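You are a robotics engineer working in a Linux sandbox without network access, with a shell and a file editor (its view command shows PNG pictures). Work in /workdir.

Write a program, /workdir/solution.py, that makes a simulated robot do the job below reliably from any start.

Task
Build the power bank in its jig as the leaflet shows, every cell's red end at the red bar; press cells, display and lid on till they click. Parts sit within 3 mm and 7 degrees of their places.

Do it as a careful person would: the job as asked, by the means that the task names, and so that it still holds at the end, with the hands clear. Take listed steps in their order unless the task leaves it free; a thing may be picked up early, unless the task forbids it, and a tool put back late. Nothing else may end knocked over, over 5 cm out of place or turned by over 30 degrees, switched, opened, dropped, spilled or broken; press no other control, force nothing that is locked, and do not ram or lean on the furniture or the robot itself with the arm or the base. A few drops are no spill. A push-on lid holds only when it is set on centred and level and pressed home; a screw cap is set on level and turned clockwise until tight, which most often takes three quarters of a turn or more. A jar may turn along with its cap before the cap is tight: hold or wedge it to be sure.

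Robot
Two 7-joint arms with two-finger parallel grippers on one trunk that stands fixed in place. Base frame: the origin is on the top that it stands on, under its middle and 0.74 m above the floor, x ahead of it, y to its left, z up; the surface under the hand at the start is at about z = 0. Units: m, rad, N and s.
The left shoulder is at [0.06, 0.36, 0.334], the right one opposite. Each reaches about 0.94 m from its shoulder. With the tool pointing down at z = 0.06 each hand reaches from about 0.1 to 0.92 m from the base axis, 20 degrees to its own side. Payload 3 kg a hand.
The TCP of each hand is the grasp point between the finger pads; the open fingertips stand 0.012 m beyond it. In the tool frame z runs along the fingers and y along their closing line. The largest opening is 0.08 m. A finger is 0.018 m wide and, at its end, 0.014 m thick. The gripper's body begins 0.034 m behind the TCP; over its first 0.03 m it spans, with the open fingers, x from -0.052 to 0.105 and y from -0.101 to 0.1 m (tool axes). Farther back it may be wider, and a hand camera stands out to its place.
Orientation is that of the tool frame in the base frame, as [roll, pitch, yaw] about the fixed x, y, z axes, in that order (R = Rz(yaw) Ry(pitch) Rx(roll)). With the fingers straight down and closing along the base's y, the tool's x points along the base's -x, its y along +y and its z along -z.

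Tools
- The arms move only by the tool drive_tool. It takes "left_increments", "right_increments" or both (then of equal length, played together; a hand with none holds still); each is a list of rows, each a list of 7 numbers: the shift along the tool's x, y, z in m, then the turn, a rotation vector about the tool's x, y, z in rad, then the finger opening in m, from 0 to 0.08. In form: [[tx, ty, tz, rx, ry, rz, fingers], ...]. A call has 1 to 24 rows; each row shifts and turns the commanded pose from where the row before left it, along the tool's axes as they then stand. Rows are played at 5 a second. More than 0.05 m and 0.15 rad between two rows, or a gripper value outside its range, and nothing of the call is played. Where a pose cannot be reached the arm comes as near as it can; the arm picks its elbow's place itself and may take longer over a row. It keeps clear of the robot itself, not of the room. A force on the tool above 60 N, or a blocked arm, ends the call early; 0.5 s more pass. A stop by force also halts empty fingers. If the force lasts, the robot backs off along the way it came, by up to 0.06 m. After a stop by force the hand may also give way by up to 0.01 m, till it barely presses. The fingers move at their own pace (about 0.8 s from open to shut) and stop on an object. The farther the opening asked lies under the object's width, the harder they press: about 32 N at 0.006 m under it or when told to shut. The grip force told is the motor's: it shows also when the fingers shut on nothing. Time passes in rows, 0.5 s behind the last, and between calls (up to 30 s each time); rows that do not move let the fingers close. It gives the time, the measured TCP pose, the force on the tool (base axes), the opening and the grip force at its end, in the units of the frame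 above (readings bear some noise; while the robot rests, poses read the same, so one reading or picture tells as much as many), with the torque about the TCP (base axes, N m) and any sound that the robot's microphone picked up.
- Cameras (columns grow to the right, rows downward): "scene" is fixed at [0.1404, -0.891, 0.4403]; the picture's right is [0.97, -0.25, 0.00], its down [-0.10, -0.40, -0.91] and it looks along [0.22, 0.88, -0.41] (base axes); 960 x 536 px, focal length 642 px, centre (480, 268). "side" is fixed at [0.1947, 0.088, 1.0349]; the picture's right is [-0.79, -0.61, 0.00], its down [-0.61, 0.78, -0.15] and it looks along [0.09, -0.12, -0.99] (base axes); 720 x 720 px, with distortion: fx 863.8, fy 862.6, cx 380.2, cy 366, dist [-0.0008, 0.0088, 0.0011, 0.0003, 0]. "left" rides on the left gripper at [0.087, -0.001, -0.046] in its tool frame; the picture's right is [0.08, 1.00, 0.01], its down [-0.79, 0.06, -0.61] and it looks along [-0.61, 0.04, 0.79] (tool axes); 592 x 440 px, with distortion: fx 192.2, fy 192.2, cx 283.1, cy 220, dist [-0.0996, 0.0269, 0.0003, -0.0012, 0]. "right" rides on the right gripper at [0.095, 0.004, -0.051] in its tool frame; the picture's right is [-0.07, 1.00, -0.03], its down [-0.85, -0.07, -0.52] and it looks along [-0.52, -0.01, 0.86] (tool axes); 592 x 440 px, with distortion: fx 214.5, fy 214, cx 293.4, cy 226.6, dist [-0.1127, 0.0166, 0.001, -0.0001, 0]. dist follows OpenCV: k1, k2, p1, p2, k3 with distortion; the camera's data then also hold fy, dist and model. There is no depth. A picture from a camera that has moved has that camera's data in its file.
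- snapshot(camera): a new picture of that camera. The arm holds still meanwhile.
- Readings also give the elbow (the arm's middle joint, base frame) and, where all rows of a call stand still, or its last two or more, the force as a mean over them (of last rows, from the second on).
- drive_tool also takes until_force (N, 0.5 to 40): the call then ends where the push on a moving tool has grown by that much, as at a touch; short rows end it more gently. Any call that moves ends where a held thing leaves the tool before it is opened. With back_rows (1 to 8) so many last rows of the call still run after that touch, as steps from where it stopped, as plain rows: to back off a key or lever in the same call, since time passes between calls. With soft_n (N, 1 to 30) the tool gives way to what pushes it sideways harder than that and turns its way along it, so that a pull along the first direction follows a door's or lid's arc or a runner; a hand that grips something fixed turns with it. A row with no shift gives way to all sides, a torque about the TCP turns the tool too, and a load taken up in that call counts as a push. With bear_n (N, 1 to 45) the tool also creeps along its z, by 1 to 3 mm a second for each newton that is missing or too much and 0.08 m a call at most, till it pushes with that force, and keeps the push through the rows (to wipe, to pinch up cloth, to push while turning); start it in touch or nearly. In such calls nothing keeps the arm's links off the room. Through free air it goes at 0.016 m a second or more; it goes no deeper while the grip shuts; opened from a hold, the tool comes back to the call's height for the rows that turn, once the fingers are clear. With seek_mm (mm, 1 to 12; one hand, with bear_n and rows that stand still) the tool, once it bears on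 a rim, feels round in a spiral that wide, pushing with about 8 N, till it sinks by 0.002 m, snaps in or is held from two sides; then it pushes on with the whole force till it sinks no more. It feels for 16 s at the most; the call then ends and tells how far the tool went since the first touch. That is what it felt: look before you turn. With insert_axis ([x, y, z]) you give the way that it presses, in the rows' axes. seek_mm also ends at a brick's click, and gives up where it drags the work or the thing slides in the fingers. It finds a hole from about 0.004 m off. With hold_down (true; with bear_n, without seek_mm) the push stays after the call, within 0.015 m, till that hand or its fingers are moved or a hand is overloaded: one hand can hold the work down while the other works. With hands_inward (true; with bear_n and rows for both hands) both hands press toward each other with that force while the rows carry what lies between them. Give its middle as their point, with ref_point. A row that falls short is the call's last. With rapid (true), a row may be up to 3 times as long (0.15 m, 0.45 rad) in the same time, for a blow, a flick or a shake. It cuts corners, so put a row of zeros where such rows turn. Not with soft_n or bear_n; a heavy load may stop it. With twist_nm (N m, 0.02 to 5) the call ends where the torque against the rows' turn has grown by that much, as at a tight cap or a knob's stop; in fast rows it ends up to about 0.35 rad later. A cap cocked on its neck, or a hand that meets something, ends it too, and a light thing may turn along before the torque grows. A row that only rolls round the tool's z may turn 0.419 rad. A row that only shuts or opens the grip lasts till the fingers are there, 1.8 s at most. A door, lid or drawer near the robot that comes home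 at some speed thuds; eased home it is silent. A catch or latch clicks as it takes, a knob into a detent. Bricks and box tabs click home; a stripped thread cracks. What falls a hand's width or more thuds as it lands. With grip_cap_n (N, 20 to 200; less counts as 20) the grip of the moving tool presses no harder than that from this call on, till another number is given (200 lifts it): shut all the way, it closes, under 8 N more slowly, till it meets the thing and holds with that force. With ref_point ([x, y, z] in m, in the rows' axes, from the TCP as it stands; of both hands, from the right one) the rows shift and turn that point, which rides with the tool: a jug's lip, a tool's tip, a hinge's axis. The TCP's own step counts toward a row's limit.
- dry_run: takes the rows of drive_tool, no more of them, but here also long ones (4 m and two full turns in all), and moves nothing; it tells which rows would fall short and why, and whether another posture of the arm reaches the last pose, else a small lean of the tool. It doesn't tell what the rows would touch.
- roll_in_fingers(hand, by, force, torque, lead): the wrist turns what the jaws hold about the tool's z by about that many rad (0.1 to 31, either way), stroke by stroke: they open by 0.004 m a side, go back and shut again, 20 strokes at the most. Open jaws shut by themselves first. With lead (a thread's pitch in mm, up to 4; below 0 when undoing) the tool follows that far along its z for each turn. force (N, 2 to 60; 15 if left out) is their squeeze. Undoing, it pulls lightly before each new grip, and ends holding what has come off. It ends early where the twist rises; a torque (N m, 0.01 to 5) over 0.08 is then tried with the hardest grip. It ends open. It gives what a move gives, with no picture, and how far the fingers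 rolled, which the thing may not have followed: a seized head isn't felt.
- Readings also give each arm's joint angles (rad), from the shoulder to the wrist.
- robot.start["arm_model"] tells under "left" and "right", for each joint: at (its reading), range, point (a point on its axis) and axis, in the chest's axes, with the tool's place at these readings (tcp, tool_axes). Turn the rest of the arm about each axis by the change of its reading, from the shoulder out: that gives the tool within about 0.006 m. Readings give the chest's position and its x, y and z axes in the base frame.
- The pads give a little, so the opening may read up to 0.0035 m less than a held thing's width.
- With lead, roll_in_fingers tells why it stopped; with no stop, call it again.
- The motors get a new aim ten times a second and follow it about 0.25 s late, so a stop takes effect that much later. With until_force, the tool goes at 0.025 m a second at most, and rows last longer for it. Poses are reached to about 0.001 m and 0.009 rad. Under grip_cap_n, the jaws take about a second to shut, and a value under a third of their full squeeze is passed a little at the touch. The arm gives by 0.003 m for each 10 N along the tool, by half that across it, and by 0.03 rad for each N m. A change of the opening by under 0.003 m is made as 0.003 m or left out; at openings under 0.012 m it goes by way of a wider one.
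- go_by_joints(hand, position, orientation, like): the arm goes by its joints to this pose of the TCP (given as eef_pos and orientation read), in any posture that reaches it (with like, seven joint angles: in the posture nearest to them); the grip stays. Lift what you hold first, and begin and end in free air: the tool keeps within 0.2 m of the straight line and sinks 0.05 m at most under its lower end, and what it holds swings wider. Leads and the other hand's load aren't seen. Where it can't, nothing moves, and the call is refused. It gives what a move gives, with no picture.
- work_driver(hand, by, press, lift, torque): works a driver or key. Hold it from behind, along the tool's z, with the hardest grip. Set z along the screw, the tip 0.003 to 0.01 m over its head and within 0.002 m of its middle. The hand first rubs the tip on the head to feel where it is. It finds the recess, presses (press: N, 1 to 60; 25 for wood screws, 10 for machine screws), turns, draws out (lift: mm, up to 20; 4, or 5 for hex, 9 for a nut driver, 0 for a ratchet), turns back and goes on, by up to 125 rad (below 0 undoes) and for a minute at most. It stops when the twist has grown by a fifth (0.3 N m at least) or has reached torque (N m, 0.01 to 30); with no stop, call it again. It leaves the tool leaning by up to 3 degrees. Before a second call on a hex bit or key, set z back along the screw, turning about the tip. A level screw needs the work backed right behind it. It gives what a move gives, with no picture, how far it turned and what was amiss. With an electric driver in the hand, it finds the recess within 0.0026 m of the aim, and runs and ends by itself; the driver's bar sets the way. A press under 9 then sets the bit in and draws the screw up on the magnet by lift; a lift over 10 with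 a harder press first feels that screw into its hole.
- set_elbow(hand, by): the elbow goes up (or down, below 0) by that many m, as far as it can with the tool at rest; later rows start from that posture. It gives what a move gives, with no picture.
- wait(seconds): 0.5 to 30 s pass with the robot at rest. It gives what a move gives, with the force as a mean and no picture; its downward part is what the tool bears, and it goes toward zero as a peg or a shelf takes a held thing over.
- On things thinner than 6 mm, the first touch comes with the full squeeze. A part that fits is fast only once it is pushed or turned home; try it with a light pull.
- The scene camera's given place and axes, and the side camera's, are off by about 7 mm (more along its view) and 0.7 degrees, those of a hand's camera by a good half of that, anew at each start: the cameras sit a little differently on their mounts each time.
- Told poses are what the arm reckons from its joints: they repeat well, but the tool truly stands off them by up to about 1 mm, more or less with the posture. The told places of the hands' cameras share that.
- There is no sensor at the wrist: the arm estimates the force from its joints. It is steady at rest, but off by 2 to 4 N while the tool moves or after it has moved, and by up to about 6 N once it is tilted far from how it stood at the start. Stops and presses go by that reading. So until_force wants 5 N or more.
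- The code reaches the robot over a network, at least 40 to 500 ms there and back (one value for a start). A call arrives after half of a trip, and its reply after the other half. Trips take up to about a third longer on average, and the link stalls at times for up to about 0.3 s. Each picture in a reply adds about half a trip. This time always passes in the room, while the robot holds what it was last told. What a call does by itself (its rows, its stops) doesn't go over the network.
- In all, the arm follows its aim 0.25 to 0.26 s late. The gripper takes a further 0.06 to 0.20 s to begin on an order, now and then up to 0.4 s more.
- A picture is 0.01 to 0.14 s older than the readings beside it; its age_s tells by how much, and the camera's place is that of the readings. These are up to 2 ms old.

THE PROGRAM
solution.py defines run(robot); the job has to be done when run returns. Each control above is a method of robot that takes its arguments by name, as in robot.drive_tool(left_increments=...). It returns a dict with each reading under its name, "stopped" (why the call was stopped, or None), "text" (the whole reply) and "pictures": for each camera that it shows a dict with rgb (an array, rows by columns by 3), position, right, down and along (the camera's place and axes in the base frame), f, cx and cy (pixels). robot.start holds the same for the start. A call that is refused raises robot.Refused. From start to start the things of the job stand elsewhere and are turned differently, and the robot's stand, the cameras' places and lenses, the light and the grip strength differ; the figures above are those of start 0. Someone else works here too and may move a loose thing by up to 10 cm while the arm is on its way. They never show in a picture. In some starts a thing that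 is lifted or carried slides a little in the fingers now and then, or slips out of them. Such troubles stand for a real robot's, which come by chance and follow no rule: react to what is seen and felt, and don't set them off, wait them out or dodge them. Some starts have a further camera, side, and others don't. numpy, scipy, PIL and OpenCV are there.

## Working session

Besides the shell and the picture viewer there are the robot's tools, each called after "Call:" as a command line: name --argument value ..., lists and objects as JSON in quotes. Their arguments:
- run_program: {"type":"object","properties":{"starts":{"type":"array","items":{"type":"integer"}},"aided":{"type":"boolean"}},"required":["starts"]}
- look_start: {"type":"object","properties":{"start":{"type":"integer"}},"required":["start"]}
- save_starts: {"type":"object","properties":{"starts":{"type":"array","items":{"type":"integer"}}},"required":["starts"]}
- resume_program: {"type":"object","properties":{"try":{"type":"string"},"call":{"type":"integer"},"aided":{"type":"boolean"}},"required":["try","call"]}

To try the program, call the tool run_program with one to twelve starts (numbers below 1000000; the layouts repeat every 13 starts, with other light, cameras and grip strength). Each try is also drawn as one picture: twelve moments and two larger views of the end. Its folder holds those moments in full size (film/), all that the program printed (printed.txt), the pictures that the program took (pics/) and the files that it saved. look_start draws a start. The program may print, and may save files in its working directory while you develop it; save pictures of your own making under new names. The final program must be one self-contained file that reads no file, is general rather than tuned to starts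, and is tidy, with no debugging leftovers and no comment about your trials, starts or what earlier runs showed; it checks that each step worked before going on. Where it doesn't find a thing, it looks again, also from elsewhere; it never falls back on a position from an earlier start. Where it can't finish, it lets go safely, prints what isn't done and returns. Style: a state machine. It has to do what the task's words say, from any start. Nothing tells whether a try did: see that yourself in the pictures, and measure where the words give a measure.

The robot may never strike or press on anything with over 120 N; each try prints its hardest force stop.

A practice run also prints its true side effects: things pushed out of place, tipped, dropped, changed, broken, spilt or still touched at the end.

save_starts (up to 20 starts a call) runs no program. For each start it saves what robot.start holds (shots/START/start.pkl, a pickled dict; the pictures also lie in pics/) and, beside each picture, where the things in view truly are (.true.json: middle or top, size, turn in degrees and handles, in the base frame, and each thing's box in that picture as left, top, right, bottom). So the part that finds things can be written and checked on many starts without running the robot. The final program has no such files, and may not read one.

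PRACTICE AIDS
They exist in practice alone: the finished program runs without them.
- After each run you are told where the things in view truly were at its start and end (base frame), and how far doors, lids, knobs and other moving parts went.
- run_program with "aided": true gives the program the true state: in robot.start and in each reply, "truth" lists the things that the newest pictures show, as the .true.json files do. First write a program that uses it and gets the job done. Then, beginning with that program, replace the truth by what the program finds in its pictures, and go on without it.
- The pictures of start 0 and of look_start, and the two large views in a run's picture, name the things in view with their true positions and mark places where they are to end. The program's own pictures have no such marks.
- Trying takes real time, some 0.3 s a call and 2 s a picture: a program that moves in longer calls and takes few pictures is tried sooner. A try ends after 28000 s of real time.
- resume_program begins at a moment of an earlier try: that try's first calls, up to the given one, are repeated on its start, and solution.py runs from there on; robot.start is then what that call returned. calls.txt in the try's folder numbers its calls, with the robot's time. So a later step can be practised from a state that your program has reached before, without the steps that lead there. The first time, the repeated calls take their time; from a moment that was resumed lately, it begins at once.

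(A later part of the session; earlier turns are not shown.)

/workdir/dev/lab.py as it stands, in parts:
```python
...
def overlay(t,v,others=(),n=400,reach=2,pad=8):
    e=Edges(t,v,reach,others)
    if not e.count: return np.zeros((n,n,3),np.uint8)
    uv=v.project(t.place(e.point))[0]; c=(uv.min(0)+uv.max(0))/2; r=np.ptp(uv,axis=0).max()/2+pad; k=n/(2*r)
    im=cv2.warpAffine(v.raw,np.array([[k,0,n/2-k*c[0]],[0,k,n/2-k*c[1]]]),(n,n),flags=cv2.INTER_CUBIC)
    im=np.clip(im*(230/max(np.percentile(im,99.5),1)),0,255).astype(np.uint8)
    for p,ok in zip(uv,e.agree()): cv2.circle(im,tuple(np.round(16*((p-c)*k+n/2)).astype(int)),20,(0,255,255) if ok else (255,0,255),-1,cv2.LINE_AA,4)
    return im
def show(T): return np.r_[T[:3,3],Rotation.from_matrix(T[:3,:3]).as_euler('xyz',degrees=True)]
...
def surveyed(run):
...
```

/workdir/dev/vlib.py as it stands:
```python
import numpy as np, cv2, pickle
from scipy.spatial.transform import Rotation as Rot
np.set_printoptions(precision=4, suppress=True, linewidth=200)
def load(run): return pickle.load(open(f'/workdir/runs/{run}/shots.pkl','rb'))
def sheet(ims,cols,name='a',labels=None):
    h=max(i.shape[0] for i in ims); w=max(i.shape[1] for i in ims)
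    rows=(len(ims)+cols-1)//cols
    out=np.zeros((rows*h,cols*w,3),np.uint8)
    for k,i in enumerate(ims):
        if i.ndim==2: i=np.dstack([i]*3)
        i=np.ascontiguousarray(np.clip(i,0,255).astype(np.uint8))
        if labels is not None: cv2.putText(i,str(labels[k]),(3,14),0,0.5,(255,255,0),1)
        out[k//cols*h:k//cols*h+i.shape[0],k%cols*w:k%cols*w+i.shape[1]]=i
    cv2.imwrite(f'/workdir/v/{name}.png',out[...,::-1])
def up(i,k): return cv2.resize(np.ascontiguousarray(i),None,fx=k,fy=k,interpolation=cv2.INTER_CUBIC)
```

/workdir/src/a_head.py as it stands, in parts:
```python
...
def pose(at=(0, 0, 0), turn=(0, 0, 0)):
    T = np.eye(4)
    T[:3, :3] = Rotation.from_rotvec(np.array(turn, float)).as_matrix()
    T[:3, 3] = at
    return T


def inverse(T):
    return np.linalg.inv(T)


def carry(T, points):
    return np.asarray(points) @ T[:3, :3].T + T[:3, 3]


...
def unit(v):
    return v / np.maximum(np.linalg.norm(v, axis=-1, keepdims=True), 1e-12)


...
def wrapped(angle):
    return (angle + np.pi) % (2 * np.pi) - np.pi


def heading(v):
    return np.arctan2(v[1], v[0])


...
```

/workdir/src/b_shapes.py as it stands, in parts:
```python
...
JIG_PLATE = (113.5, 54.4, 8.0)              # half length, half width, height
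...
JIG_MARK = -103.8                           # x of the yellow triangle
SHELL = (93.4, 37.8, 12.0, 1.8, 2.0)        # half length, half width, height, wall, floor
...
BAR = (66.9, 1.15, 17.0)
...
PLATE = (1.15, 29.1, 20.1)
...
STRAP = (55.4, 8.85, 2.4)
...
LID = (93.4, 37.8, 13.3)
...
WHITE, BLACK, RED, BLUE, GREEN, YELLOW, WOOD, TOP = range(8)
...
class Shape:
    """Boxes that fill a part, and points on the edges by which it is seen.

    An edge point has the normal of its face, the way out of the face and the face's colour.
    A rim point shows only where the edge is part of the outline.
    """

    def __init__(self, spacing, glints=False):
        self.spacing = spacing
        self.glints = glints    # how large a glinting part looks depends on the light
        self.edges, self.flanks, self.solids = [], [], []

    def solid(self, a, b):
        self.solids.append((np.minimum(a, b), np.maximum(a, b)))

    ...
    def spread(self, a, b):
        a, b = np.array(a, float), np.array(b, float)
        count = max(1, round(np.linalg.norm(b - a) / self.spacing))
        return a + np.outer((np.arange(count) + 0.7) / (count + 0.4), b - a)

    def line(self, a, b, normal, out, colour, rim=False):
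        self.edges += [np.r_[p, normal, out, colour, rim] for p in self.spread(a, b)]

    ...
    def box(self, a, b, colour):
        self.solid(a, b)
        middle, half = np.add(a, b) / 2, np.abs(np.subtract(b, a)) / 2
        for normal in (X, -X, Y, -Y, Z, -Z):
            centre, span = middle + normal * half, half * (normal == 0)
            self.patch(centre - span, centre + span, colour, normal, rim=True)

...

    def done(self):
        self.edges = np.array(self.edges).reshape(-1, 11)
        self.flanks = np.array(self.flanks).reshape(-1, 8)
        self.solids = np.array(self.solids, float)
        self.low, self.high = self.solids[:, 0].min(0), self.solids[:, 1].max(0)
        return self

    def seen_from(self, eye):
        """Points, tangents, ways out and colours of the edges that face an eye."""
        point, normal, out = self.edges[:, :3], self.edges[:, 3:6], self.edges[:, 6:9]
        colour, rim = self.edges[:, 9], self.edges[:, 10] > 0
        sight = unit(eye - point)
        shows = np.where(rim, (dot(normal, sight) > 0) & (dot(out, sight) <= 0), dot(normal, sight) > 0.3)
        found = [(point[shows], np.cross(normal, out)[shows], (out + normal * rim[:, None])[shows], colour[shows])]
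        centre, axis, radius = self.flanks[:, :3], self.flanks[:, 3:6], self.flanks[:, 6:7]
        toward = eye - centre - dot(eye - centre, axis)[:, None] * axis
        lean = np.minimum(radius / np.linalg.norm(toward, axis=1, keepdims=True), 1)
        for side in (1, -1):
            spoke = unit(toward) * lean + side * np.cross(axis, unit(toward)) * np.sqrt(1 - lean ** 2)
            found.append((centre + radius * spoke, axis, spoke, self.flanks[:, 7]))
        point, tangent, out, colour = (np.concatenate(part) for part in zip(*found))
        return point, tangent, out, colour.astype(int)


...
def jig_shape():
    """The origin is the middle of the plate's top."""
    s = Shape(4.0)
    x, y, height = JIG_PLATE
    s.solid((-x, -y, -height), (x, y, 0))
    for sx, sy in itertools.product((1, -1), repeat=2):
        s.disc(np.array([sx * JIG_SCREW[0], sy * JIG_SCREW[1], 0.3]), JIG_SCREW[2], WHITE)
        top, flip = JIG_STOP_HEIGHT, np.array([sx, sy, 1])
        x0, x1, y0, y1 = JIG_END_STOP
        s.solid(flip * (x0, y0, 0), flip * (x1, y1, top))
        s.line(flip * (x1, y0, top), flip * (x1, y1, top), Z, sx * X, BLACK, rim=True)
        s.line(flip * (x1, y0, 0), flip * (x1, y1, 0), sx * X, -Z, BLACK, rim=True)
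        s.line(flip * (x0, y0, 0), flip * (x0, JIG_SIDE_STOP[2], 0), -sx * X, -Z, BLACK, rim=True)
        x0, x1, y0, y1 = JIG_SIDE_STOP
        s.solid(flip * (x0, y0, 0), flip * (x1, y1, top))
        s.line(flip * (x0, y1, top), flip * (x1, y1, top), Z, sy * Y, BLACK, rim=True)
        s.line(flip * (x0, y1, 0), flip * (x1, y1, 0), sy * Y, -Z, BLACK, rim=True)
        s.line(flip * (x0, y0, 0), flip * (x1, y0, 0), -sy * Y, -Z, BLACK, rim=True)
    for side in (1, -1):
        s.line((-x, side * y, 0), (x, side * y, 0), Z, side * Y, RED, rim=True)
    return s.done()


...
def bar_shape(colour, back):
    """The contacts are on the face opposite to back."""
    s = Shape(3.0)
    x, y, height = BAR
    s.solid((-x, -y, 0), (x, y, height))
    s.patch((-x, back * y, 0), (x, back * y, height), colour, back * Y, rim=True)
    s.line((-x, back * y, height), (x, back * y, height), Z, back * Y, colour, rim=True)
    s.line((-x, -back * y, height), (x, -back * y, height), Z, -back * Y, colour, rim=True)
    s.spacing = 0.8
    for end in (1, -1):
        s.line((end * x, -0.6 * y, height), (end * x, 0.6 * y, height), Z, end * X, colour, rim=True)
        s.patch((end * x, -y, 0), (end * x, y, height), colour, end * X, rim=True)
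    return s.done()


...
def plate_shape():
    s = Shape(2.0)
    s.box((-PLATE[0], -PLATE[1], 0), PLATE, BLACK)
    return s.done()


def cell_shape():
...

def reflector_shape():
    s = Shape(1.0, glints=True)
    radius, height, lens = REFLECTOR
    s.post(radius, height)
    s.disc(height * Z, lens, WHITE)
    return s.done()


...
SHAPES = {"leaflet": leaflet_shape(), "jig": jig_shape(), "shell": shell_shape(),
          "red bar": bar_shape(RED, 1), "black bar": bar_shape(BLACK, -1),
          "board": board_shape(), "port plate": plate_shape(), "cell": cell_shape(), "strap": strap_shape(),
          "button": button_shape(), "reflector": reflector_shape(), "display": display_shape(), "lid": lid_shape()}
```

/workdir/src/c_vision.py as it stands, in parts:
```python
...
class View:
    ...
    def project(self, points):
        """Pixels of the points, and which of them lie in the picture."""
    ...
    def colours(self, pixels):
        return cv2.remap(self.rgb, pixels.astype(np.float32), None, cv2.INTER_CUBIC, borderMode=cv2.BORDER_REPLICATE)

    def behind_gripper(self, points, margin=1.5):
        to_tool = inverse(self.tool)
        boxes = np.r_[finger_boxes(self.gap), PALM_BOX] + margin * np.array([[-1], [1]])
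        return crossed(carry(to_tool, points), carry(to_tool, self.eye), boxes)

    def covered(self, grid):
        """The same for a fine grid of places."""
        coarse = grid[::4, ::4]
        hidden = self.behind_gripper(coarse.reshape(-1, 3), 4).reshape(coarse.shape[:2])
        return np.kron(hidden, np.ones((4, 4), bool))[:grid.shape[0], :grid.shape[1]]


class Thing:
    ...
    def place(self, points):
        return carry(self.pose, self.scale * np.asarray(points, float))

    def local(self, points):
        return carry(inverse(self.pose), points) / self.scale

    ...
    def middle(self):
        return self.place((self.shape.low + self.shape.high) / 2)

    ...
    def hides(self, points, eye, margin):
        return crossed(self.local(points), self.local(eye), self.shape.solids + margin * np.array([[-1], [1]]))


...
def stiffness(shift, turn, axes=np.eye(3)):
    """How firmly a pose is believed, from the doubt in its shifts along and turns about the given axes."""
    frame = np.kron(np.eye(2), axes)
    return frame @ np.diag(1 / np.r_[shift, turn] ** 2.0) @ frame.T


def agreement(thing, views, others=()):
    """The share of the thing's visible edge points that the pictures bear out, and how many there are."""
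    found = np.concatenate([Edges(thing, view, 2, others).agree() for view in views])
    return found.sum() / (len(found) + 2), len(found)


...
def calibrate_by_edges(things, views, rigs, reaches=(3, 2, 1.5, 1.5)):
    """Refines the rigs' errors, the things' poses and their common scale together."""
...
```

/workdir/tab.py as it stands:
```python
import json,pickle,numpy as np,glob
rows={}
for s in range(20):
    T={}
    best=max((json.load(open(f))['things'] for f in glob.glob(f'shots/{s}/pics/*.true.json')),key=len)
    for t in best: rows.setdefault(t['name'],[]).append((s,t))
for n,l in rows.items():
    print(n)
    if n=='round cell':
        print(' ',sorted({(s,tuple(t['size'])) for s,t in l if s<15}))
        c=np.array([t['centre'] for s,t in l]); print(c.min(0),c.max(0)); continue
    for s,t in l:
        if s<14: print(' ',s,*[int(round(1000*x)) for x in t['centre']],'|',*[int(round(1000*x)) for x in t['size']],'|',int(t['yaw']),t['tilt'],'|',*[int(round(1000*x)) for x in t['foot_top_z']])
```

View /workdir/v/a.png

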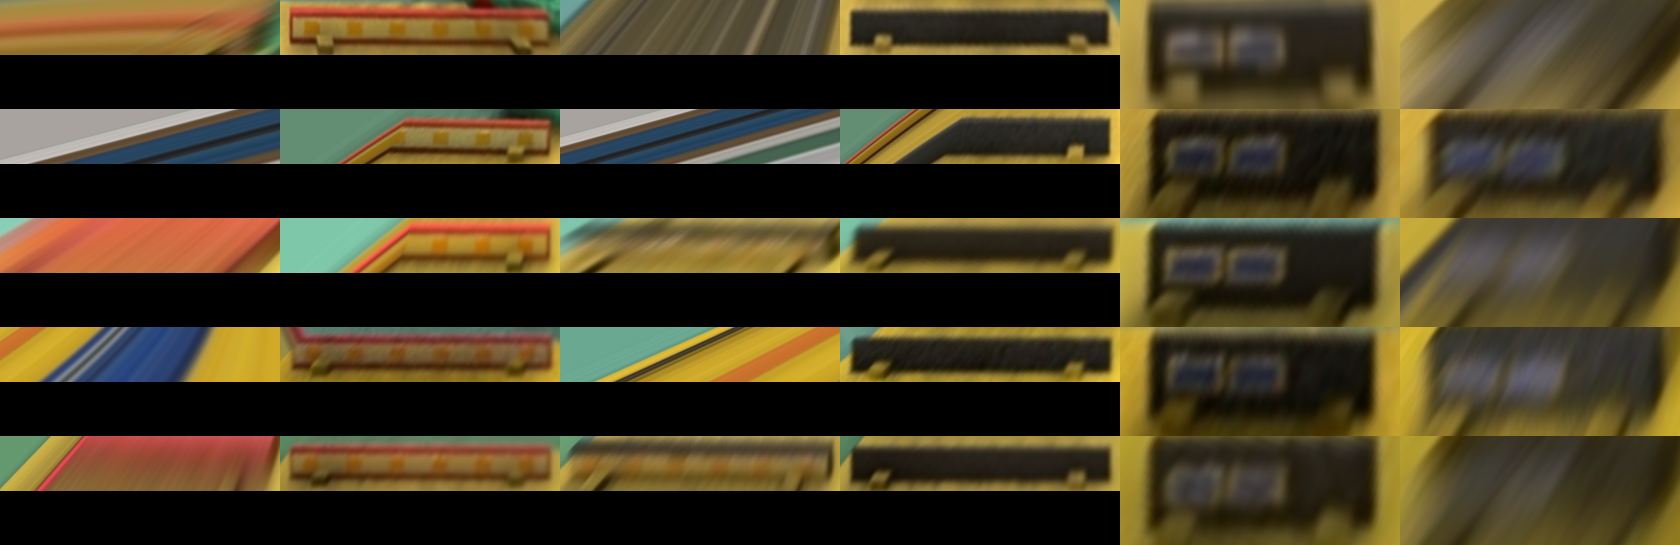

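```bash
cd /workdir && python tab.py | grep -A13 -E '^(charge display|cell strap|power button|lamp refl)' | cut -d'|' -f1,3 | paste - - - - - - - ; python - <<'E'
p='/workdir/src/b_shapes.py'; s=open(p).read()
s=s.replace('''    A rim point shows only where the edge is part of the outline.
''','''    A rim point shows only where the edge is part of the outline.
    A mark is a point that has, or has not, a colour that tells which way round the part is.
''')
s=s.replace("self.edges, self.flanks, self.solids = [], [], []","self.edges, self.flanks, self.marks, self.solids = [], [], [], []")
s=s.replace('''    def done(self):
''','''    def mark(self, a, b, normal, colour, has=1):
        self.marks += [np.r_[p, normal, colour, has] for p in self.spread(a, b)]

    def done(self):
        self.marks = np.array(self.marks).reshape(-1, 8)
''')
s=s.replace('''        s.line((-x, side * y, 0), (x, side * y, 0), Z, side * Y, RED, rim=True)
''','''        s.line((-x, side * y, 0), (x, side * y, 0), Z, side * Y, RED, rim=True)
        s.mark(side * JIG_MARK * X, side * JIG_MARK * X, Z, YELLOW, has=side)
''')
s=s.replace('''    s.spacing = 0.8
    for end in (1, -1):''','''    for side in (1, -1):
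        s.mark((-40, side * y, height / 2), (40, side * y, height / 2), side * Y, colour, has=side * back)
    s.spacing = 0.8
    for end in (1, -1):''')
s=s.replace('''    s.box((-PLATE[0], -PLATE[1], 0), PLATE, BLACK)
''','''    s.box((-PLATE[0], -PLATE[1], 0), PLATE, BLACK)
    for face, end in itertools.product((1, -1), repeat=2):
        s.mark((face * PLATE[0], 9 * end, 10), (face * PLATE[0], 23 * end, 10), face * X, BLACK, has=end)
''')
open(p,'w').write(s)
E
cat > src/d_find.py <<'E'


# ---------------------------------------------------------------------------------- finding things

PLAN_LOW, PLAN_HIGH, GRAIN = np.float32([-60, -700]), np.float32([760, 700]), 1.6
SURE = 0.55     # the agreement at which a thing counts as seen


def ramp(value, start, end):
    return np.clip((value - start) / (end - start), 0, 1)


def colour_maps(rgb):
    """How well each pixel passes for each colour, from 0 to 1. TOP is the bench top's colour."""
    hue, strength, light = cv2.split(cv2.cvtColor(np.maximum(rgb, 0).astype(np.float32), cv2.COLOR_RGB2HSV))

    def hued(start, end, soft):
        return ramp(np.abs((hue - (start + end) / 2 + 180) % 360 - 180), (end - start) / 2 + soft, (end - start) / 2)

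    return {WHITE: ramp(strength, 0.32, 0.2) * ramp(light, 65, 100),
            BLACK: ramp(light, 115, 30),
            RED: hued(-15, 26, 8) * ramp(strength, 0.4, 0.55) * ramp(light, 40, 60),
            BLUE: hued(198, 235, 10) * ramp(strength, 0.3, 0.45),
            YELLOW: hued(35, 58, 6) * ramp(strength, 0.45, 0.65),
            WOOD: hued(12, 50, 10) * ramp(strength, 0.15, 0.25) * ramp(strength, 0.6, 0.5),
            TOP: hued(115, 185, 10) * ramp(strength, 0.12, 0.22) * ramp(light, 30, 50)}


class Plan:
    """The bench from straight above, put together from pictures, as a map for each colour."""

    def __init__(self, views, level):
        self.views = views
        x, y = np.meshgrid(*(np.arange(low, high, GRAIN) for low, high in zip(PLAN_LOW, PLAN_HIGH)), indexing="ij")
        self.places = np.dstack([x, y, np.full_like(x, level)])
        total, weight = np.zeros_like(self.places), np.zeros_like(x)
        for view in views:
            reach = 1.6 * (view.eye[2] - level)
            low, high = self.index(view.eye[:2] - reach), self.index(view.eye[:2] + reach)
            part = np.s_[low[0]:high[0] + 1, low[1]:high[1] + 1]
            places = self.places[part]
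            pixels, seen = view.project(places)
            steep = (seen & ~view.covered(places)) * unit(view.eye - places)[..., 2] ** 16
            total[part] += view.colours(pixels) * steep[..., None]
            weight[part] += steep
        self.rgb = total / np.maximum(weight, 1e-30)[..., None]
        self.maps = colour_maps(self.rgb)
        light, blue_share = self.rgb.max(-1), self.rgb[..., 2] / (self.rgb[..., 1] + 1)
        usual = np.median(np.r_[blue_share[self.maps[TOP] > 0.9], np.full(3000, 0.85)])
        self.maps[GREEN] = self.maps[TOP] * ramp(blue_share, usual - 0.03, usual - 0.11)
        around = cv2.morphologyEx(light, cv2.MORPH_CLOSE, np.ones((15, 15)))
        self.maps[BLACK] = ramp(light / (around + 1), 0.85, 0.6) * (weight > 0)

    def index(self, at):
        cell = np.rint((at - PLAN_LOW) / GRAIN).astype(np.int32)
        return tuple(np.clip(cell[..., k], 0, self.places.shape[k] - 1) for k in range(2))

    def matches(self, pattern, scale, yaws, least=0.35):
        """Places and turns, best first, where the maps look like a pattern."""
        colour, _, points = pattern[0]
        size = np.abs(points).max(0)
        stride = 3 if size.max() > 80 else 2 if size.max() > 20 else 1
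        near = cv2.blur(self.maps[colour], (2 * int(size.min() / GRAIN) + 1,) * 2)[::stride, ::stride] > 0.2
        spots = self.places[::stride, ::stride][near]
        scores = np.zeros((len(yaws), len(spots)))
        for (row, yaw), (colour, weight, points) in itertools.product(enumerate(yaws), pattern):
            at = np.float32(spots[:, None, :2]) + np.float32(scale * points @ pose(turn=yaw * Z)[:2, :2].T)
            scores[row] += weight * self.maps[colour][self.index(at)].mean(-1)
        best = scores.max(0)
        while len(best) and best.max() > least:
            i = best.argmax()
            yield spots[i], yaws[scores[:, i].argmax()], best[i]
            best[np.linalg.norm(spots - spots[i], axis=1) < max(10, 0.4 * size.max())] = -1

    def erase(self, corners, colours):
        outline = cv2.convexHull(np.rint((corners[:, :2] - PLAN_LOW) / GRAIN).astype(np.int32)[:, ::-1].copy())
        for colour in colours:
            cv2.fillConvexPoly(self.maps[colour], outline, 0)


def area(x, y, at=(0, 0)):
    """Points that fill a rectangle of these half sizes."""
    spans = [np.linspace(-half, half, int(np.clip(half / 2 + 1.6, 1, 9))) for half in (x, y)]
    return np.array(list(itertools.product(*spans))) + at


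def border(x, y):
    """Points round a rectangle of these half sizes."""
    steps = np.linspace(-0.85, 0.85, 5)
    return np.array([point for side in (1, -1) for s in steps for point in ((side * x, s * y), (s * x, side * y))])


def circle(radius):
    turns = np.arange(12) * np.pi / 6
    return radius * np.c_[np.cos(turns), np.sin(turns)]


def patch_of(colour, x, y, inset):
    return [(colour, 1, border(max(x - inset, 0), max(y - inset, 0))), (colour, -1, border(x + inset, y + inset))]


def turns(stop, step):
    return np.radians(np.arange(0, stop, step))


# What each thing looks like in a plan, as (colour, weight, points), and the turns that are tried.
PATTERNS = {
    "leaflet": ([(WHITE, 0.6, area(195, 0, (0, 7))), (WHITE, -0.6, area(195, 0, (0, -9)))]
                + [(WHITE, weight, area(0, 15, (side * x, 30))) for side in (1, -1)
                   for weight, x in ((0.2, 203), (-0.2, 240))], turns(80, 2) - np.radians(130)),
    "jig": (patch_of(WOOD, *JIG_PLATE[:2], 6), turns(180, 3)),
    "lid": (patch_of(BLUE, *LID[:2], 6) + [(BLUE, -0.4, area(30, 0))], turns(180, 4)),
    "shell": (patch_of(WHITE, *SHELL[:2], 5), turns(180, 4)),
    "board": ([(BLUE, 0.7, area(8, 20, (-9, 2))), (WHITE, 0.3, area(3, 10, (12, -9))), (BLUE, -1, border(25, 31))],
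              turns(360, 8)),
    "strap": (patch_of(RED, *STRAP[:2], 4), turns(180, 4)),
    "cell": ([(GREEN, 0.5, area(4, 22, (0, -6))), (RED, 0.5, area(4, 1, (0, 27))), (GREEN, -0.4, border(13, 37))],
             turns(360, 6)),
    "red bar": (patch_of(RED, *BAR[:2], 6), turns(180, 2)),
    "black bar": (patch_of(BLACK, *BAR[:2], 6), turns(180, 2)),
    "port plate": (patch_of(BLACK, *PLATE[:2], 6), turns(180, 4)),
    "display": ([(BLACK, 0.7, area(3, 8)), (WHITE, 0.3, border(6.5, 12.3)), (BLACK, -0.7, border(10, 16))],
                turns(180, 12)),
    "reflector": ([(WHITE, 1, circle(4)), (WHITE, -1, circle(11)), (BLUE, -0.3, circle(11))], turns(1, 1)),
    "button": ([(RED, 1, circle(2.5)), (RED, -1, circle(9)), (WHITE, -0.3, circle(9))], turns(1, 1)),
}
TWO_WAYS = ("jig", "lid", "shell", "red bar", "black bar", "port plate")    # a plan doesn't tell their ends apart
HALF_TURN = pose(turn=np.pi * Z)


def likeness(thing, views, others=()):
    """From -1 to 1: how well the colours at the thing's marks bear out which way round it is."""
    marks, votes = thing.shape.marks, []
    points = thing.place(marks[:, :3])
    for view in views if len(marks) else ():
        pixels, shows = view.project(points)
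        shows &= (dot(marks[:, 3:6], unit(thing.local(view.eye) - marks[:, :3])) > 0.3) & ~view.behind_gripper(points)
        for other in others:
            shows &= other is thing or ~other.hides(points, view.eye, 0.3)
        maps = colour_maps(view.colours(pixels[None]))
        votes += [marks[i, 7] * (2 * maps[marks[i, 6]][0, i] - 1) for i in np.flatnonzero(shows)]
    return sum(votes) / (len(votes) + 1)


def nearest_views(views, at, count=8):
    showing = [view for view in views if view.project(at)[1] and not view.behind_gripper(at[None])[0]]
    return sorted(showing, key=lambda view: np.linalg.norm(view.eye - at))[:count]


def best_fit(guesses, views, others=(), tilt=0.1):
    """Fits rough guesses of one thing to the pictures. Returns the best one and its agreement."""
    rated = []
    for thing in guesses:
        near = nearest_views(views, thing.middle)
        if near:
            fit(thing, near, stiffness((6, 6, 6), (tilt, tilt, 0.1)), others=others, reaches=(8, 5, 3, 1.5, 1.5))
            share = agreement(thing, near, others)[0]
            rated.append((share + 0.5 * likeness(thing, views, others), share, thing))
    _, share, thing = max(rated, key=lambda entry: entry[0], default=(0, 0, guesses[0]))
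    return thing, share


def sightings(kind, plan, scales, level, others=(), tries=6):
    """The things of a kind that the plan suggests and the pictures bear out, best first."""
    pattern, yaws = PATTERNS[kind]
    found = []
    for at, yaw, score in itertools.islice(plan.matches(pattern, np.mean(scales), yaws), tries):
        ways = (np.eye(4), HALF_TURN) if kind in TWO_WAYS else (np.eye(4),)
        guesses = [Thing(kind, pose((*at[:2], level - SHAPES[kind].low[2]), yaw * Z) @ way, scale)
                   for scale in scales for way in ways]
        thing, share = best_fit(guesses, plan.views, others, tilt=0.005 if kind == "jig" else 0.1)
        found.append((share + 0.5 * score, share, thing))
    return sorted(found, key=lambda entry: -entry[0])
E
cat > dev/t6.py <<'E'
exec(open('lab.py').read())
def corners(t,m=2): return t.place(np.array(list(itertools.product(*zip(t.shape.low-m,t.shape.high+m)))))
for s in map(int,sys.argv[1:]):
    V,rigs,P,TH=surveyed(f'005_start{s}')
    V=[v for v in V if abs(v.eye[1])<450]
    t0=time.time(); plan=Plan(V,6); out=[]
    at,yaw,sc=next(plan.matches(PATTERNS['leaflet'][0],1,PATTERNS['leaflet'][1])); F=pose((*at[:2],0),yaw*Z)
    edge=np.percentile(carry(inverse(F),plan.places[plan.maps[TOP]>0.9])[:,0],99.8)
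    plan.erase(carry(F,np.array([(-220,-3,0),(220,-3,0),(340,400,0),(-340,400,0)])),range(7)); plan.erase(carry(F,np.array([(edge-8,-900,0),(edge-8,900,0),(1500,900,0),(1500,-900,0)])),range(7))
    f=sightings('jig',plan,(0.95,0.99,1.03,1.07),-5,tries=2); jig=f[0][2]; calibrate_by_edges([jig],V,list(rigs.values())); table=jig.pose[2,3]-8*jig.scale
    out.append(f'edge {edge:.0f} jig {f[0][1]:.2f} {f[-1][1]:.2f} yaw {show(jig.pose)[5]:.0f} like {likeness(jig,V):.2f} {time.time()-t0:.0f}s'); known=[]
    for kind in list(PATTERNS)[2:]:
        tr=[t for t in TH if t.kind==kind]; n=6 if kind=='cell' else 1; o=''
        f=sightings(kind,plan,(jig.scale,),table+(11 if kind in('board','strap') else 4),known,tries=n+4)
        for r,a,th in f[:n+1]:
            d=[np.linalg.norm(t.middle-th.middle) for t in tr]
            if d and min(d)<3:
                e=abs(np.degrees(wrapped(heading(th.pose[:3,0])-heading(tr[np.argmin(d)].pose[:3,0]))))
                o+=f' {a:.2f}'+(f'!{e:.0f}' if e>3 and kind in TWO_WAYS+('board',) else '')
            else: o+=f' X{a:.2f}'+(f'/{r-f[n-1][0]:.2f}@{th.middle[0]:.0f},{th.middle[1]:.0f}' if a>0.5 else '')
        for r,a,th in f[:n]: known.append(th); plan.erase(corners(th),range(7))
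        out.append(kind+o)
    print(s,f'{time.time()-t0:.0f}s',' | '.join(out))
E
cd dev && (python t6.py 0 1 2 3 5 6 > /tmp/o1 & python t6.py 7 8 9 10 11 12 > /tmp/o2; wait; cat /tmp/o1 /tmp/o2)
```

```text
cell strap	  0 325 -274 12 | -84 0 	  1 310 -382 7 | -86 0 	  2 306 -160 9 | -100 0 	  3 346 -235 6 | -88 0 	  4 298 -200 3 | -91 0 	  5 301 -190 4 | -89 0 
  6 273 -245 3 | -97 0 	  7 294 -247 4 | -84 0 	  8 303 -279 9 | -95 0 	  9 308 -200 9 | -86 0 	  10 229 -226 5 | -95 0 	  11 302 -204 6 | -88 0 	  12 328 -317 10 | -82 0 
--	lamp reflector	  0 248 -212 9 | 105 0 	  1 78 -225 0 | 49 0 	  2 408 -300 2 | 50 0 	  3 204 -220 -1 | 176 0 	  4 218 -211 0 | -79 0 
  5 147 -118 -3 | 91 0 	  6 310 -155 4 | 81 0 	  7 249 -28 -3 | 29 0 	  8 434 -415 1 | -93 0 	  9 400 -340 2 | -114 0 	  10 120 -100 -2 | -158 0 	  11 163 20 -1 | 74 0 
  12 353 -440 3 | 93 0 	--	power button	  0 350 -374 7 | 166 0 	  1 229 -523 2 | -3 0 	  2 124 -74 3 | 153 0 	  3 346 -390 0 | -94 0 
  4 230 73 -3 | 102 0 	  5 213 -77 -1 | 84 0 	  6 158 -399 -3 | -121 0 	  7 203 -103 -1 | 59 0 	  8 548 -295 3 | -126 0 	  9 392 76 4 | 106 0 	  10 114 -175 -1 | 12 0 
  11 323 -316 1 | -66 0 	  12 171 -243 5 | -107 0 	--	charge display	  0 344 -456 5 | 12 0 	  1 228 -224 0 | -178 0 	  2 551 -240 2 | 17 0 
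  3 411 -145 0 | -85 18 	  4 144 -160 -5 | 96 0 	  5 368 -72 -3 | -166 0 	  6 130 -55 -5 | 85 0 	  7 212 -371 -3 | 118 0 	  9 181 -285 2 | 130 0 	  10 486 -300 -2 | -82 0 
  11 362 -353 -1 | -120 0 	  12 335 -242 7 | 34 0 	  13 344 -456 5 | 12 0 				
0 15s edge 504 jig 0.21 0.11 yaw -83 like 0.40 5s | lid X0.64/0.00@283,-71 X0.10 | shell 0.74 X0.57/-0.36@543,528 | board 0.76 0.77 | strap 0.66 X0.58/-0.34@328,-294 | cell 0.71 0.66 0.66 0.67 0.61 0.62 0.67 | red bar X0.41 X0.51/-0.12@466,196 | black bar 0.68 X0.72/-0.04@507,11 | port plate 0.77 X0.49 | display 0.61 X0.40 | reflector 0.89 X0.85/-0.12@239,36 | button 0.88 X0.26
1 14s edge 497 jig 0.87 0.31 yaw -86 like 0.93 4s | lid 0.89 X0.29 | shell 0.96 X0.41 | board 0.90 0.90 | strap 0.82 X0.67/-0.40@311,-394 | cell 0.91 0.91 0.85 0.77 0.78 0.91 0.73 | red bar 0.91 X0.67/-0.43@468,18 | black bar 0.93 X0.78/-0.20@155,375 | port plate X0.64/0.00@159,-419 X0.63/-0.01@154,419 | display X0.32 X0.31 | reflector 0.97 X0.71/-0.30@254,-287 | button 0.91 X0.52/-0.44@519,510
2 16s edge 499 jig 0.93 0.37 yaw -94 like 0.86 5s | lid 0.87 X0.41 | shell 0.86 X0.51/-0.47@604,601 | board 0.94 0.94 | strap 0.81 X0.45 | cell 0.95 0.91 0.84 0.81 0.75 0.72 0.81 | red bar 0.78 X0.64/-0.33@520,248 | black bar 0.92 X0.59/-0.37@382,-2 | port plate X0.71/0.00@475,218 X0.64/-0.06@-72,264 | display 0.82 X0.35 | reflector 0.99 X0.99/-0.07@290,143 | button 0.83 X0.43
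3 16s edge 472 jig 0.93 0.35 yaw -88 like 0.98 6s | lid 0.97 X0.17 | shell 0.92 X0.31 | board 0.92 0.92 | strap 0.75 X0.57/-0.42@346,-220 | cell 0.93 0.88 0.87 0.83 0.79 0.81 0.58 | red bar 0.75 X0.50/-0.45@505,165 | black bar 0.95 X0.72/-0.23@158,374 | port plate 0.88 X0.70/-0.19@160,292 | display X0.39 X0.35 | reflector 0.97 X0.75/-0.25@390,-131 | button 0.95 X0.38
5 16s edge 504 jig 0.83 0.35 yaw -89 like 0.87 5s | lid 0.87 | shell 0.81 X0.51/-0.35@232,504 | board 0.89 0.89 | strap 0.77 X0.63/-0.41@301,-203 | cell 0.90 0.75 0.77 0.72 0.68 0.66 0.77 | red bar X0.48 X0.51/-0.18@464,220 | black bar 0.93 X0.79/-0.19@500,14 | port plate 0.86 X0.67/-0.16@156,419 | display 0.55 X0.47 | reflector 0.96 X0.93/-0.08@339,125 | button 0.95 X0.42
6 15s edge 492 jig 0.79 0.36 yaw -97 like 0.79 5s | lid 0.89 X0.43 | shell 0.93 X0.45 | board 0.89 0.89 | strap 0.74 X0.57/-0.43@270,-268 | cell 0.90 0.85 0.81 0.81 0.72 0.69 0.82 | red bar 0.82 X0.55/-0.49@465,209 | black bar 0.93 X0.72/-0.29@14,261 | port plate 0.86 X0.61/-0.25@155,415 | display 0.86 X0.39 | reflector 0.95 X0.95/-0.07@262,83 | button 0.80 X0.16
7 15s edge 480 jig 0.94 0.34 yaw -87 like 0.69 5s | lid 0.91 X0.14 | shell 0.86 X0.45 | board 0.88 0.85 | strap 0.76 X0.56/-0.45@296,-268 | cell 0.96 0.93 0.78 0.77 0.71 0.65 0.70 | red bar 0.90 X0.68/-0.43@493,208 | black bar 0.93 X0.73/-0.24@157,345 | port plate 0.79 X0.68/-0.10@436,427 | display 0.62 X0.37 | reflector 0.99 X0.93/-0.15@286,-126 | button 0.93 X0.36
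8 15s edge 609 jig 0.88 0.35 yaw -95 like 0.98 5s | lid 0.89 | shell 0.95 X0.37 | board 0.89 0.89 | strap 0.80 X0.65/-0.41@304,-265 | cell 0.90 0.90 0.90 0.78 0.79 0.79 0.89 | red bar 0.81 X0.67/-0.36@524,129 | black bar 0.93 X0.66/-0.30@550,114 | port plate 0.87 X0.48 | display X0.37 X0.31 | reflector 0.92 X0.84/-0.16@281,48 | button 0.97 X0.41
9 15s edge 475 jig 0.80 0.31 yaw -86 like 0.94 5s | lid 0.91 X0.40 | shell 0.95 X0.39 | board 0.95 0.95 | strap 0.73 X0.52/-0.43@309,-224 | cell 0.90 0.87 0.84 0.71 0.70 0.88 0.69 | red bar 0.80 X0.61/-0.41@449,241 | black bar 0.95 X0.66/-0.34@193,43 | port plate 0.87 X0.64/-0.20@368,457 | display X0.41 X0.35 | reflector 0.99 X0.97/-0.06@233,110 | button 0.92 X0.39
10 14s edge 492 jig 0.80 0.33 yaw -95 like 0.95 5s | lid 0.87 X0.43 | shell 0.87 X0.42 | board 0.91 0.91 | strap 0.78 X0.69/-0.34@226,-257 | cell 0.94 0.91 0.91 0.89 0.81 0.90 0.87 | red bar 0.63 X0.48 | black bar 0.90 X0.57/-0.35@160,-379 | port plate 0.81 X0.67/-0.14@449,463 | display 0.56 X0.41 | reflector 0.90 X0.85/-0.08@217,108 | button 0.96 X0.44
11 13s edge 536 jig 0.89 0.35 yaw -88 like 0.95 5s | lid 0.86 X0.15 | shell 0.94 X0.44 | board 0.95 0.95 | strap 0.80 X0.43 | cell 0.87 0.87 0.85 0.85 0.78 0.77 0.88 | red bar 0.60 X0.63/-0.22@266,575 | black bar 0.95 X0.76/-0.22@157,378 | port plate X0.79/0.00@162,411 X0.69/-0.10@159,-414 | display X0.51/0.00@179,505 X0.50 | reflector 0.97 X0.98/-0.04@242,111 | button 0.99 X0.60/-0.55@524,681
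12 14s edge 449 jig 0.86 0.33 yaw -84 like 0.83 5s | lid 0.90 X0.24 | shell 0.91 X0.41 | board 0.88 0.88 | strap 0.79 X0.67/-0.37@329,-329 | cell 0.93 0.92 0.87 0.87 0.81 0.93 0.93 | red bar 0.88 X0.57/-0.53@394,213 | black bar 0.95 X0.44 | port plate 0.86 X0.42 | display 0.91 X0.36 | reflector 0.99 X0.84/-0.26@336,29 | button 0.92 X0.44
```

```bash
cd /workdir && python - <<'E'
p='/workdir/src/d_find.py'; s=open(p).read()
s=s.replace('''def border(x, y):
    """Points round a rectangle of these half sizes."""
    steps = np.linspace(-0.85, 0.85, 5)
    return np.array([point for side in (1, -1) for s in steps for point in ((side * x, s * y), (s * x, side * y))])
''','''def border(x, y, beyond=0):
    """Points along the sides of a rectangle of these half sizes, or so far beyond them."""
    return np.array([point for side in (1, -1) for s in np.linspace(-0.9, 0.9, 5)
                     for point in ((side * (x + beyond), s * y), (s * x, side * (y + beyond)))])
''')
s=s.replace('''    return [(colour, 1, border(max(x - inset, 0), max(y - inset, 0))), (colour, -1, border(x + inset, y + inset))]
''','''    inner = max(x - inset, 0), max(y - inset, 0)
    return [(colour, 1, border(*inner)), (colour, -1, border(*inner, 2 * inset))]
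''')
s=s.replace('''    "jig": (patch_of(WOOD, *JIG_PLATE[:2], 6), turns(180, 3)),
''','''    "jig": (patch_of(WOOD, *JIG_PLATE[:2], 6)
            + [(BLACK, 0.25, area(4, 1, (x, y))) for x in (-86, 86) for y in (-41.5, 41.5)], turns(180, 3)),
''')
s=s.replace("patch_of(RED, *BAR[:2], 6)","patch_of(RED, *BAR[:2], 5)").replace("patch_of(BLACK, *BAR[:2], 6)","patch_of(BLACK, *BAR[:2], 5)").replace("patch_of(BLACK, *PLATE[:2], 6)","patch_of(BLACK, *PLATE[:2], 5)")
s=s[:s.index('def best_fit')]+'''def best_fit(guesses, views, others=(), tilt=0.1):
    """Fits rough guesses of one thing to the pictures. Returns the best one and its agreement."""
    rated = []
    for thing in guesses:
        near = nearest_views(views, thing.middle)
        if near:
            reaches = (8, 5, 3, 1.5, 1.5) if thing.radius > 90 else (3, 3, 2, 1.5, 1.5)
            fit(thing, near, stiffness((6, 6, 6), (tilt, tilt, 0.1)), others=others, reaches=reaches)
            share = agreement(thing, near, others)[0]
            rated.append((share + 0.5 * likeness(thing, views, others), share, thing))
    _, share, thing = max(rated, key=lambda entry: entry[0], default=(0, 0, guesses[0]))
    return thing, share


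def sightings(kind, plan, scales, levels, others=(), tries=6):
    """The things of a kind that the plan suggests, each with its agreement, best first."""
    pattern, yaws = PATTERNS[kind]
    found = []
    for at, yaw, score in itertools.islice(plan.matches(pattern, np.mean(scales), yaws), tries):
        ways = (np.eye(4), HALF_TURN) if kind in TWO_WAYS else (np.eye(4),)
        guesses = [Thing(kind, pose((*at[:2], level - SHAPES[kind].low[2]), yaw * Z) @ way, scale)
                   for scale in scales for level in levels for way in ways]
        thing, share = best_fit(guesses, plan.views, others, tilt=0.005 if kind == "jig" else 0.15)
        found.append((share + score, thing, share))
    apart = []
    for _, thing, share in sorted(found, key=lambda entry: -entry[0]):
        if all(np.linalg.norm(thing.middle - other.middle) > 12 for other, _ in apart):
            apart.append((thing, share)); thing.r=_
    return apart
'''
open(p,'w').write(s)
E
cat > dev/t6.py <<'E'
exec(open('lab.py').read())
def corners(t,m=2): return t.place(np.array(list(itertools.product(*zip(t.shape.low-m,t.shape.high+m)))))
for s in map(int,sys.argv[1:]):
    V,rigs,P,TH=surveyed(f'005_start{s}')
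    V=[v for v in V if abs(v.eye[1])<450]
    t0=time.time(); plan=Plan(V,6); out=[]
    at,yaw,sc=next(plan.matches(PATTERNS['leaflet'][0],1,PATTERNS['leaflet'][1])); F=pose((*at[:2],0),yaw*Z)
    u=carry(inverse(F),plan.places[plan.maps[TOP]>0.5])[:,0]; h=np.histogram(u,np.arange(300,900,5))[0]; edge=300+5*np.argmax(h<0.15*h.max())
    plan.erase(carry(F,np.array([(-220,-3,0),(220,-3,0),(340,400,0),(-340,400,0)])),range(7)); plan.erase(carry(F,np.array([(edge-8,-900,0),(edge-8,900,0),(1500,900,0),(1500,-900,0)])),range(7))
    f=sightings('jig',plan,(0.95,0.99,1.03,1.07),(-5,),tries=2); jig=f[0][0]; calibrate_by_edges([jig],V,list(rigs.values())); table=jig.pose[2,3]-8*jig.scale
    out.append(f'edge {edge:.0f} jig {f[0][1]:.2f} {f[-1][1]:.2f} yaw {show(jig.pose)[5]:.0f} like {likeness(jig,V):.2f} {time.time()-t0:.0f}s'); known=[]
    for kind in list(PATTERNS)[2:]:
        tr=[t for t in TH if t.kind==kind]; n=6 if kind=='cell' else 1; o=''
        f=sightings(kind,plan,(jig.scale,),(table+2,table+9),known,tries=n+4)
        for th,a in f[:n+1]:
            d=[np.linalg.norm(t.middle-th.middle) for t in tr]
            if d and min(d)<8:
                e=abs(np.degrees(wrapped(heading(th.pose[:3,0])-heading(tr[np.argmin(d)].pose[:3,0]))))
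                o+=f' {a:.2f}'+(f'!{e:.0f}' if e>3 and kind in TWO_WAYS+('board',) else '')+(f'!d{th.middle-tr[np.argmin(d)].middle}' if min(d)>2 else '')
            elif a>0.45 or th is f[0][0]: o+=f' X{a:.2f}'+(f'/{th.r-f[n-1][0].r:.2f}@{th.middle[0]:.0f},{th.middle[1]:.0f}')
        for th,a in f[:n]: known.append(th); plan.erase(corners(th),range(7))
        out.append(kind+o)
    print(s,f'{time.time()-t0:.0f}s',' | '.join(out))
E
cd dev && (python t6.py 0 1 2 3 5 6 > /tmp/o1 & python t6.py 7 8 9 10 11 12 > /tmp/o2; wait; cat /tmp/o1 /tmp/o2)
```

```text
0 22s edge 505 jig 0.77 0.10 yaw -84 like 0.96 5s | lid 0.88 | shell 0.88 | board 0.85 | strap 0.77 | cell 0.88 0.87 0.86 0.74 0.78 0.73 | red bar 0.53 | black bar 0.91 | port plate 0.83 X0.45/-0.50@48,263 | display 0.73 | reflector 0.98 X0.92/-0.08@239,36 | button 0.96
1 21s edge 500 jig 0.87 0.18 yaw -86 like 0.93 5s | lid 0.88 | shell 0.97 | board 0.90 | strap 0.81 X0.51/-0.69@475,60 | cell 0.92 0.91 0.86 0.78 0.78 0.73 | red bar 0.71!d[1.27 7.32 1.06] X0.51/-0.39@465,95 | black bar 0.93 X0.50/-0.51@159,-364 | port plate 0.81 | display X0.36/0.00@13,317 | reflector 0.97 X0.74/-0.33@253,-287 | button 0.92 X0.62/-0.39@517,506
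2 25s edge 505 jig 0.93 0.09 yaw -94 like 0.86 6s | lid 0.87 | shell 0.86 X0.53/-0.57@303,542 | board 0.94 | strap 0.81 | cell 0.96 0.90 0.84 0.81 0.76 0.73 | red bar 0.78 X0.51/-0.71@533,225 | black bar 0.94 X0.47/-0.73@612,608 | port plate X0.48/0.00@168,251 X0.46/-0.00@-51,-264 | display 0.80 | reflector 0.99 X0.97/-0.16@290,143 | button 0.84 X0.51/-0.43@515,254
3 25s edge 475 jig 0.93 0.08 yaw -88 like 0.98 6s | lid 0.97 | shell 0.91 | board 0.92 | strap 0.74 X0.67/-0.59@514,154 | cell 0.93 0.89 0.88 0.84 0.80 0.59 | red bar 0.74 X0.49/-0.74@504,165 | black bar 0.95 X0.89/-0.18@553,-45 | port plate 0.88 | display X0.41/0.00@559,551 | reflector 0.97 X0.76/-0.28@390,-131 | button 0.96 X0.46/-0.61@576,585
5 26s edge 510 jig 0.80 0.24 yaw -89 like 0.87 5s | lid 0.88 | shell 0.81 X0.52/-0.40@232,504 | board 0.90 | strap 0.77 | cell 0.89 0.76 0.76 0.68 0.66 0.72 | red bar 0.81 X0.48/-0.79@465,258 | black bar 0.94 X0.78/-0.19@499,60 | port plate 0.86 X0.56/-0.31@341,515 | display 0.56!d[0.31 0.29 2.78] X0.47/-0.20@253,541 | reflector 0.96 X0.94/-0.12@339,125 | button 0.96
6 24s edge 495 jig 0.79 0.03 yaw -97 like 0.79 5s | lid 0.90 | shell 0.93 | board 0.90 | strap 0.75 | cell 0.90 0.87 0.82 0.82 0.71 0.70 | red bar 0.82 X0.51/-0.76@465,211 | black bar 0.93 X0.79/-0.26@505,-58 | port plate 0.86 X0.66/-0.21@493,-131 | display 0.86 | reflector 0.96 X0.95/-0.16@262,83 | button 0.81
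7 22s edge 485 jig 0.94 0.18 yaw -87 like 0.69 5s | lid 0.92 | shell 0.87 X0.46/-0.70@240,503 | board 0.88 | strap 0.76 | cell 0.96 0.93 0.78 0.77 0.72 0.65 | red bar 0.89 X0.49/-0.88@491,216 | black bar 0.94 X0.63/-0.31@561,-504 | port plate 0.80 | display 0.62 | reflector 0.99 X0.92/-0.23@286,-126 | button 0.92
8 23s edge 615 jig 0.88 0.07 yaw -95 like 0.98 5s | lid 0.89 | shell 0.95 | board 0.89 | strap 0.80 | cell 0.90 0.90 0.91 0.78 0.79 0.79 | red bar 0.79 X0.63/-0.62@545,152 | black bar 0.94 X0.68/-0.40@551,129 | port plate 0.87 | display X0.36/0.00@393,526 | reflector 0.92 X0.87/-0.22@280,49 | button 0.97
9 23s edge 480 jig 0.80 0.08 yaw -86 like 0.94 5s | lid 0.91 | shell 0.95 | board 0.95 | strap 0.73 X0.55/-0.66@455,222 | cell 0.89 0.88 0.83 0.73 0.72 0.70 | red bar 0.78 X0.47/-0.77@446,270 | black bar 0.95 X0.59/-0.46@201,2 | port plate 0.87 X0.46/-0.41@208,-34 | display X0.38/0.00@286,490 | reflector 0.99 X0.97/-0.11@233,110 | button 0.91
10 23s edge 495 jig 0.80 0.31 yaw -95 like 0.95 5s | lid 0.87 | shell 0.87 | board 0.91 | strap 0.78 | cell 0.94 0.91 0.91 0.89 0.81 0.54 | red bar 0.59 | black bar 0.94 X0.56/-0.45@66,258 | port plate 0.83 X0.49/-0.34@340,-327 | display 0.55!d[ 1.07 -1.73  0.01] | reflector 0.91 X0.72/-0.25@300,-127 | button 0.97
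11 21s edge 540 jig 0.89 0.08 yaw -88 like 0.95 5s | lid 0.87 | shell 0.94 X0.61/-0.75@507,611 | board 0.95 | strap 0.79 | cell 0.88 0.88 0.86 0.85 0.78 0.77 | red bar 0.61 | black bar 0.95 X0.76/-0.41@158,378 | port plate 0.88 | display X0.51/0.00@172,554 X0.50/-0.01@220,533 | reflector 0.97 X0.99/-0.09@242,111 | button 0.99 X0.66/-0.65@523,679
12 22s edge 455 jig 0.86 0.10 yaw -84 like 0.83 5s | lid 0.90 | shell 0.92 X0.46/-0.82@207,411 | board 0.89 | strap 0.79 | cell 0.93 0.92 0.88 0.87 0.82 0.68 | red bar 0.85 X0.50/-0.85@393,231 | black bar 0.95 X0.57/-0.56@303,608 | port plate 0.86 | display 0.91 | reflector 0.99 X0.84/-0.39@336,29 | button 0.91
```

```bash
cd /workdir && cat > dev/t7.py <<'E'
exec(open('lab.py').read())
ims=[];L=[]
for s,kind in ((1,'display'),(3,'display'),(9,'display'),(11,'display'),(2,'port plate'),(1,'red bar')):
    V,rigs,P,TH=surveyed(f'005_start{s}'); V=[v for v in V if abs(v.eye[1])<450]; plan=Plan(V,6)
    t=[t for t in TH if t.kind==kind][0]; i,j=plan.index(t.middle[:2]); r=int(t.radius/1.6)+8
    for m in (plan.rgb*1.3,plan.maps[RED if kind=='red bar' else BLACK]*255,plan.maps[WHITE]*255): ims.append(cv2.resize(np.float32(m[i-r:i+r,j-r:j+r]),(200,200),interpolation=cv2.INTER_NEAREST)); L.append(s)
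    print(s,kind,[(int(np.linalg.norm(at[:2]-t.middle[:2])),round(float(sc),2)) for at,yaw,sc in itertools.islice(plan.matches(PATTERNS[kind][0],t.scale,PATTERNS[kind][1],0.1),300) if np.linalg.norm(at[:2]-t.middle[:2])<15])
    for v in nearest_views(V,t.middle)[:5]: ims.append(overlay(t,v,n=200)); L.append(int(np.linalg.norm(v.eye-t.middle)))
sheet(ims,8,labels=L)
E
cd dev && python t7.py
```

```text
1 display [(0, 0.69), (10, 0.61), (14, 0.6)]
3 display [(1, 0.62)]
9 display [(1, 0.77)]
11 display [(0, 0.84)]
2 port plate [(4, 0.96)]
1 red bar [(3, 0.87)]
```

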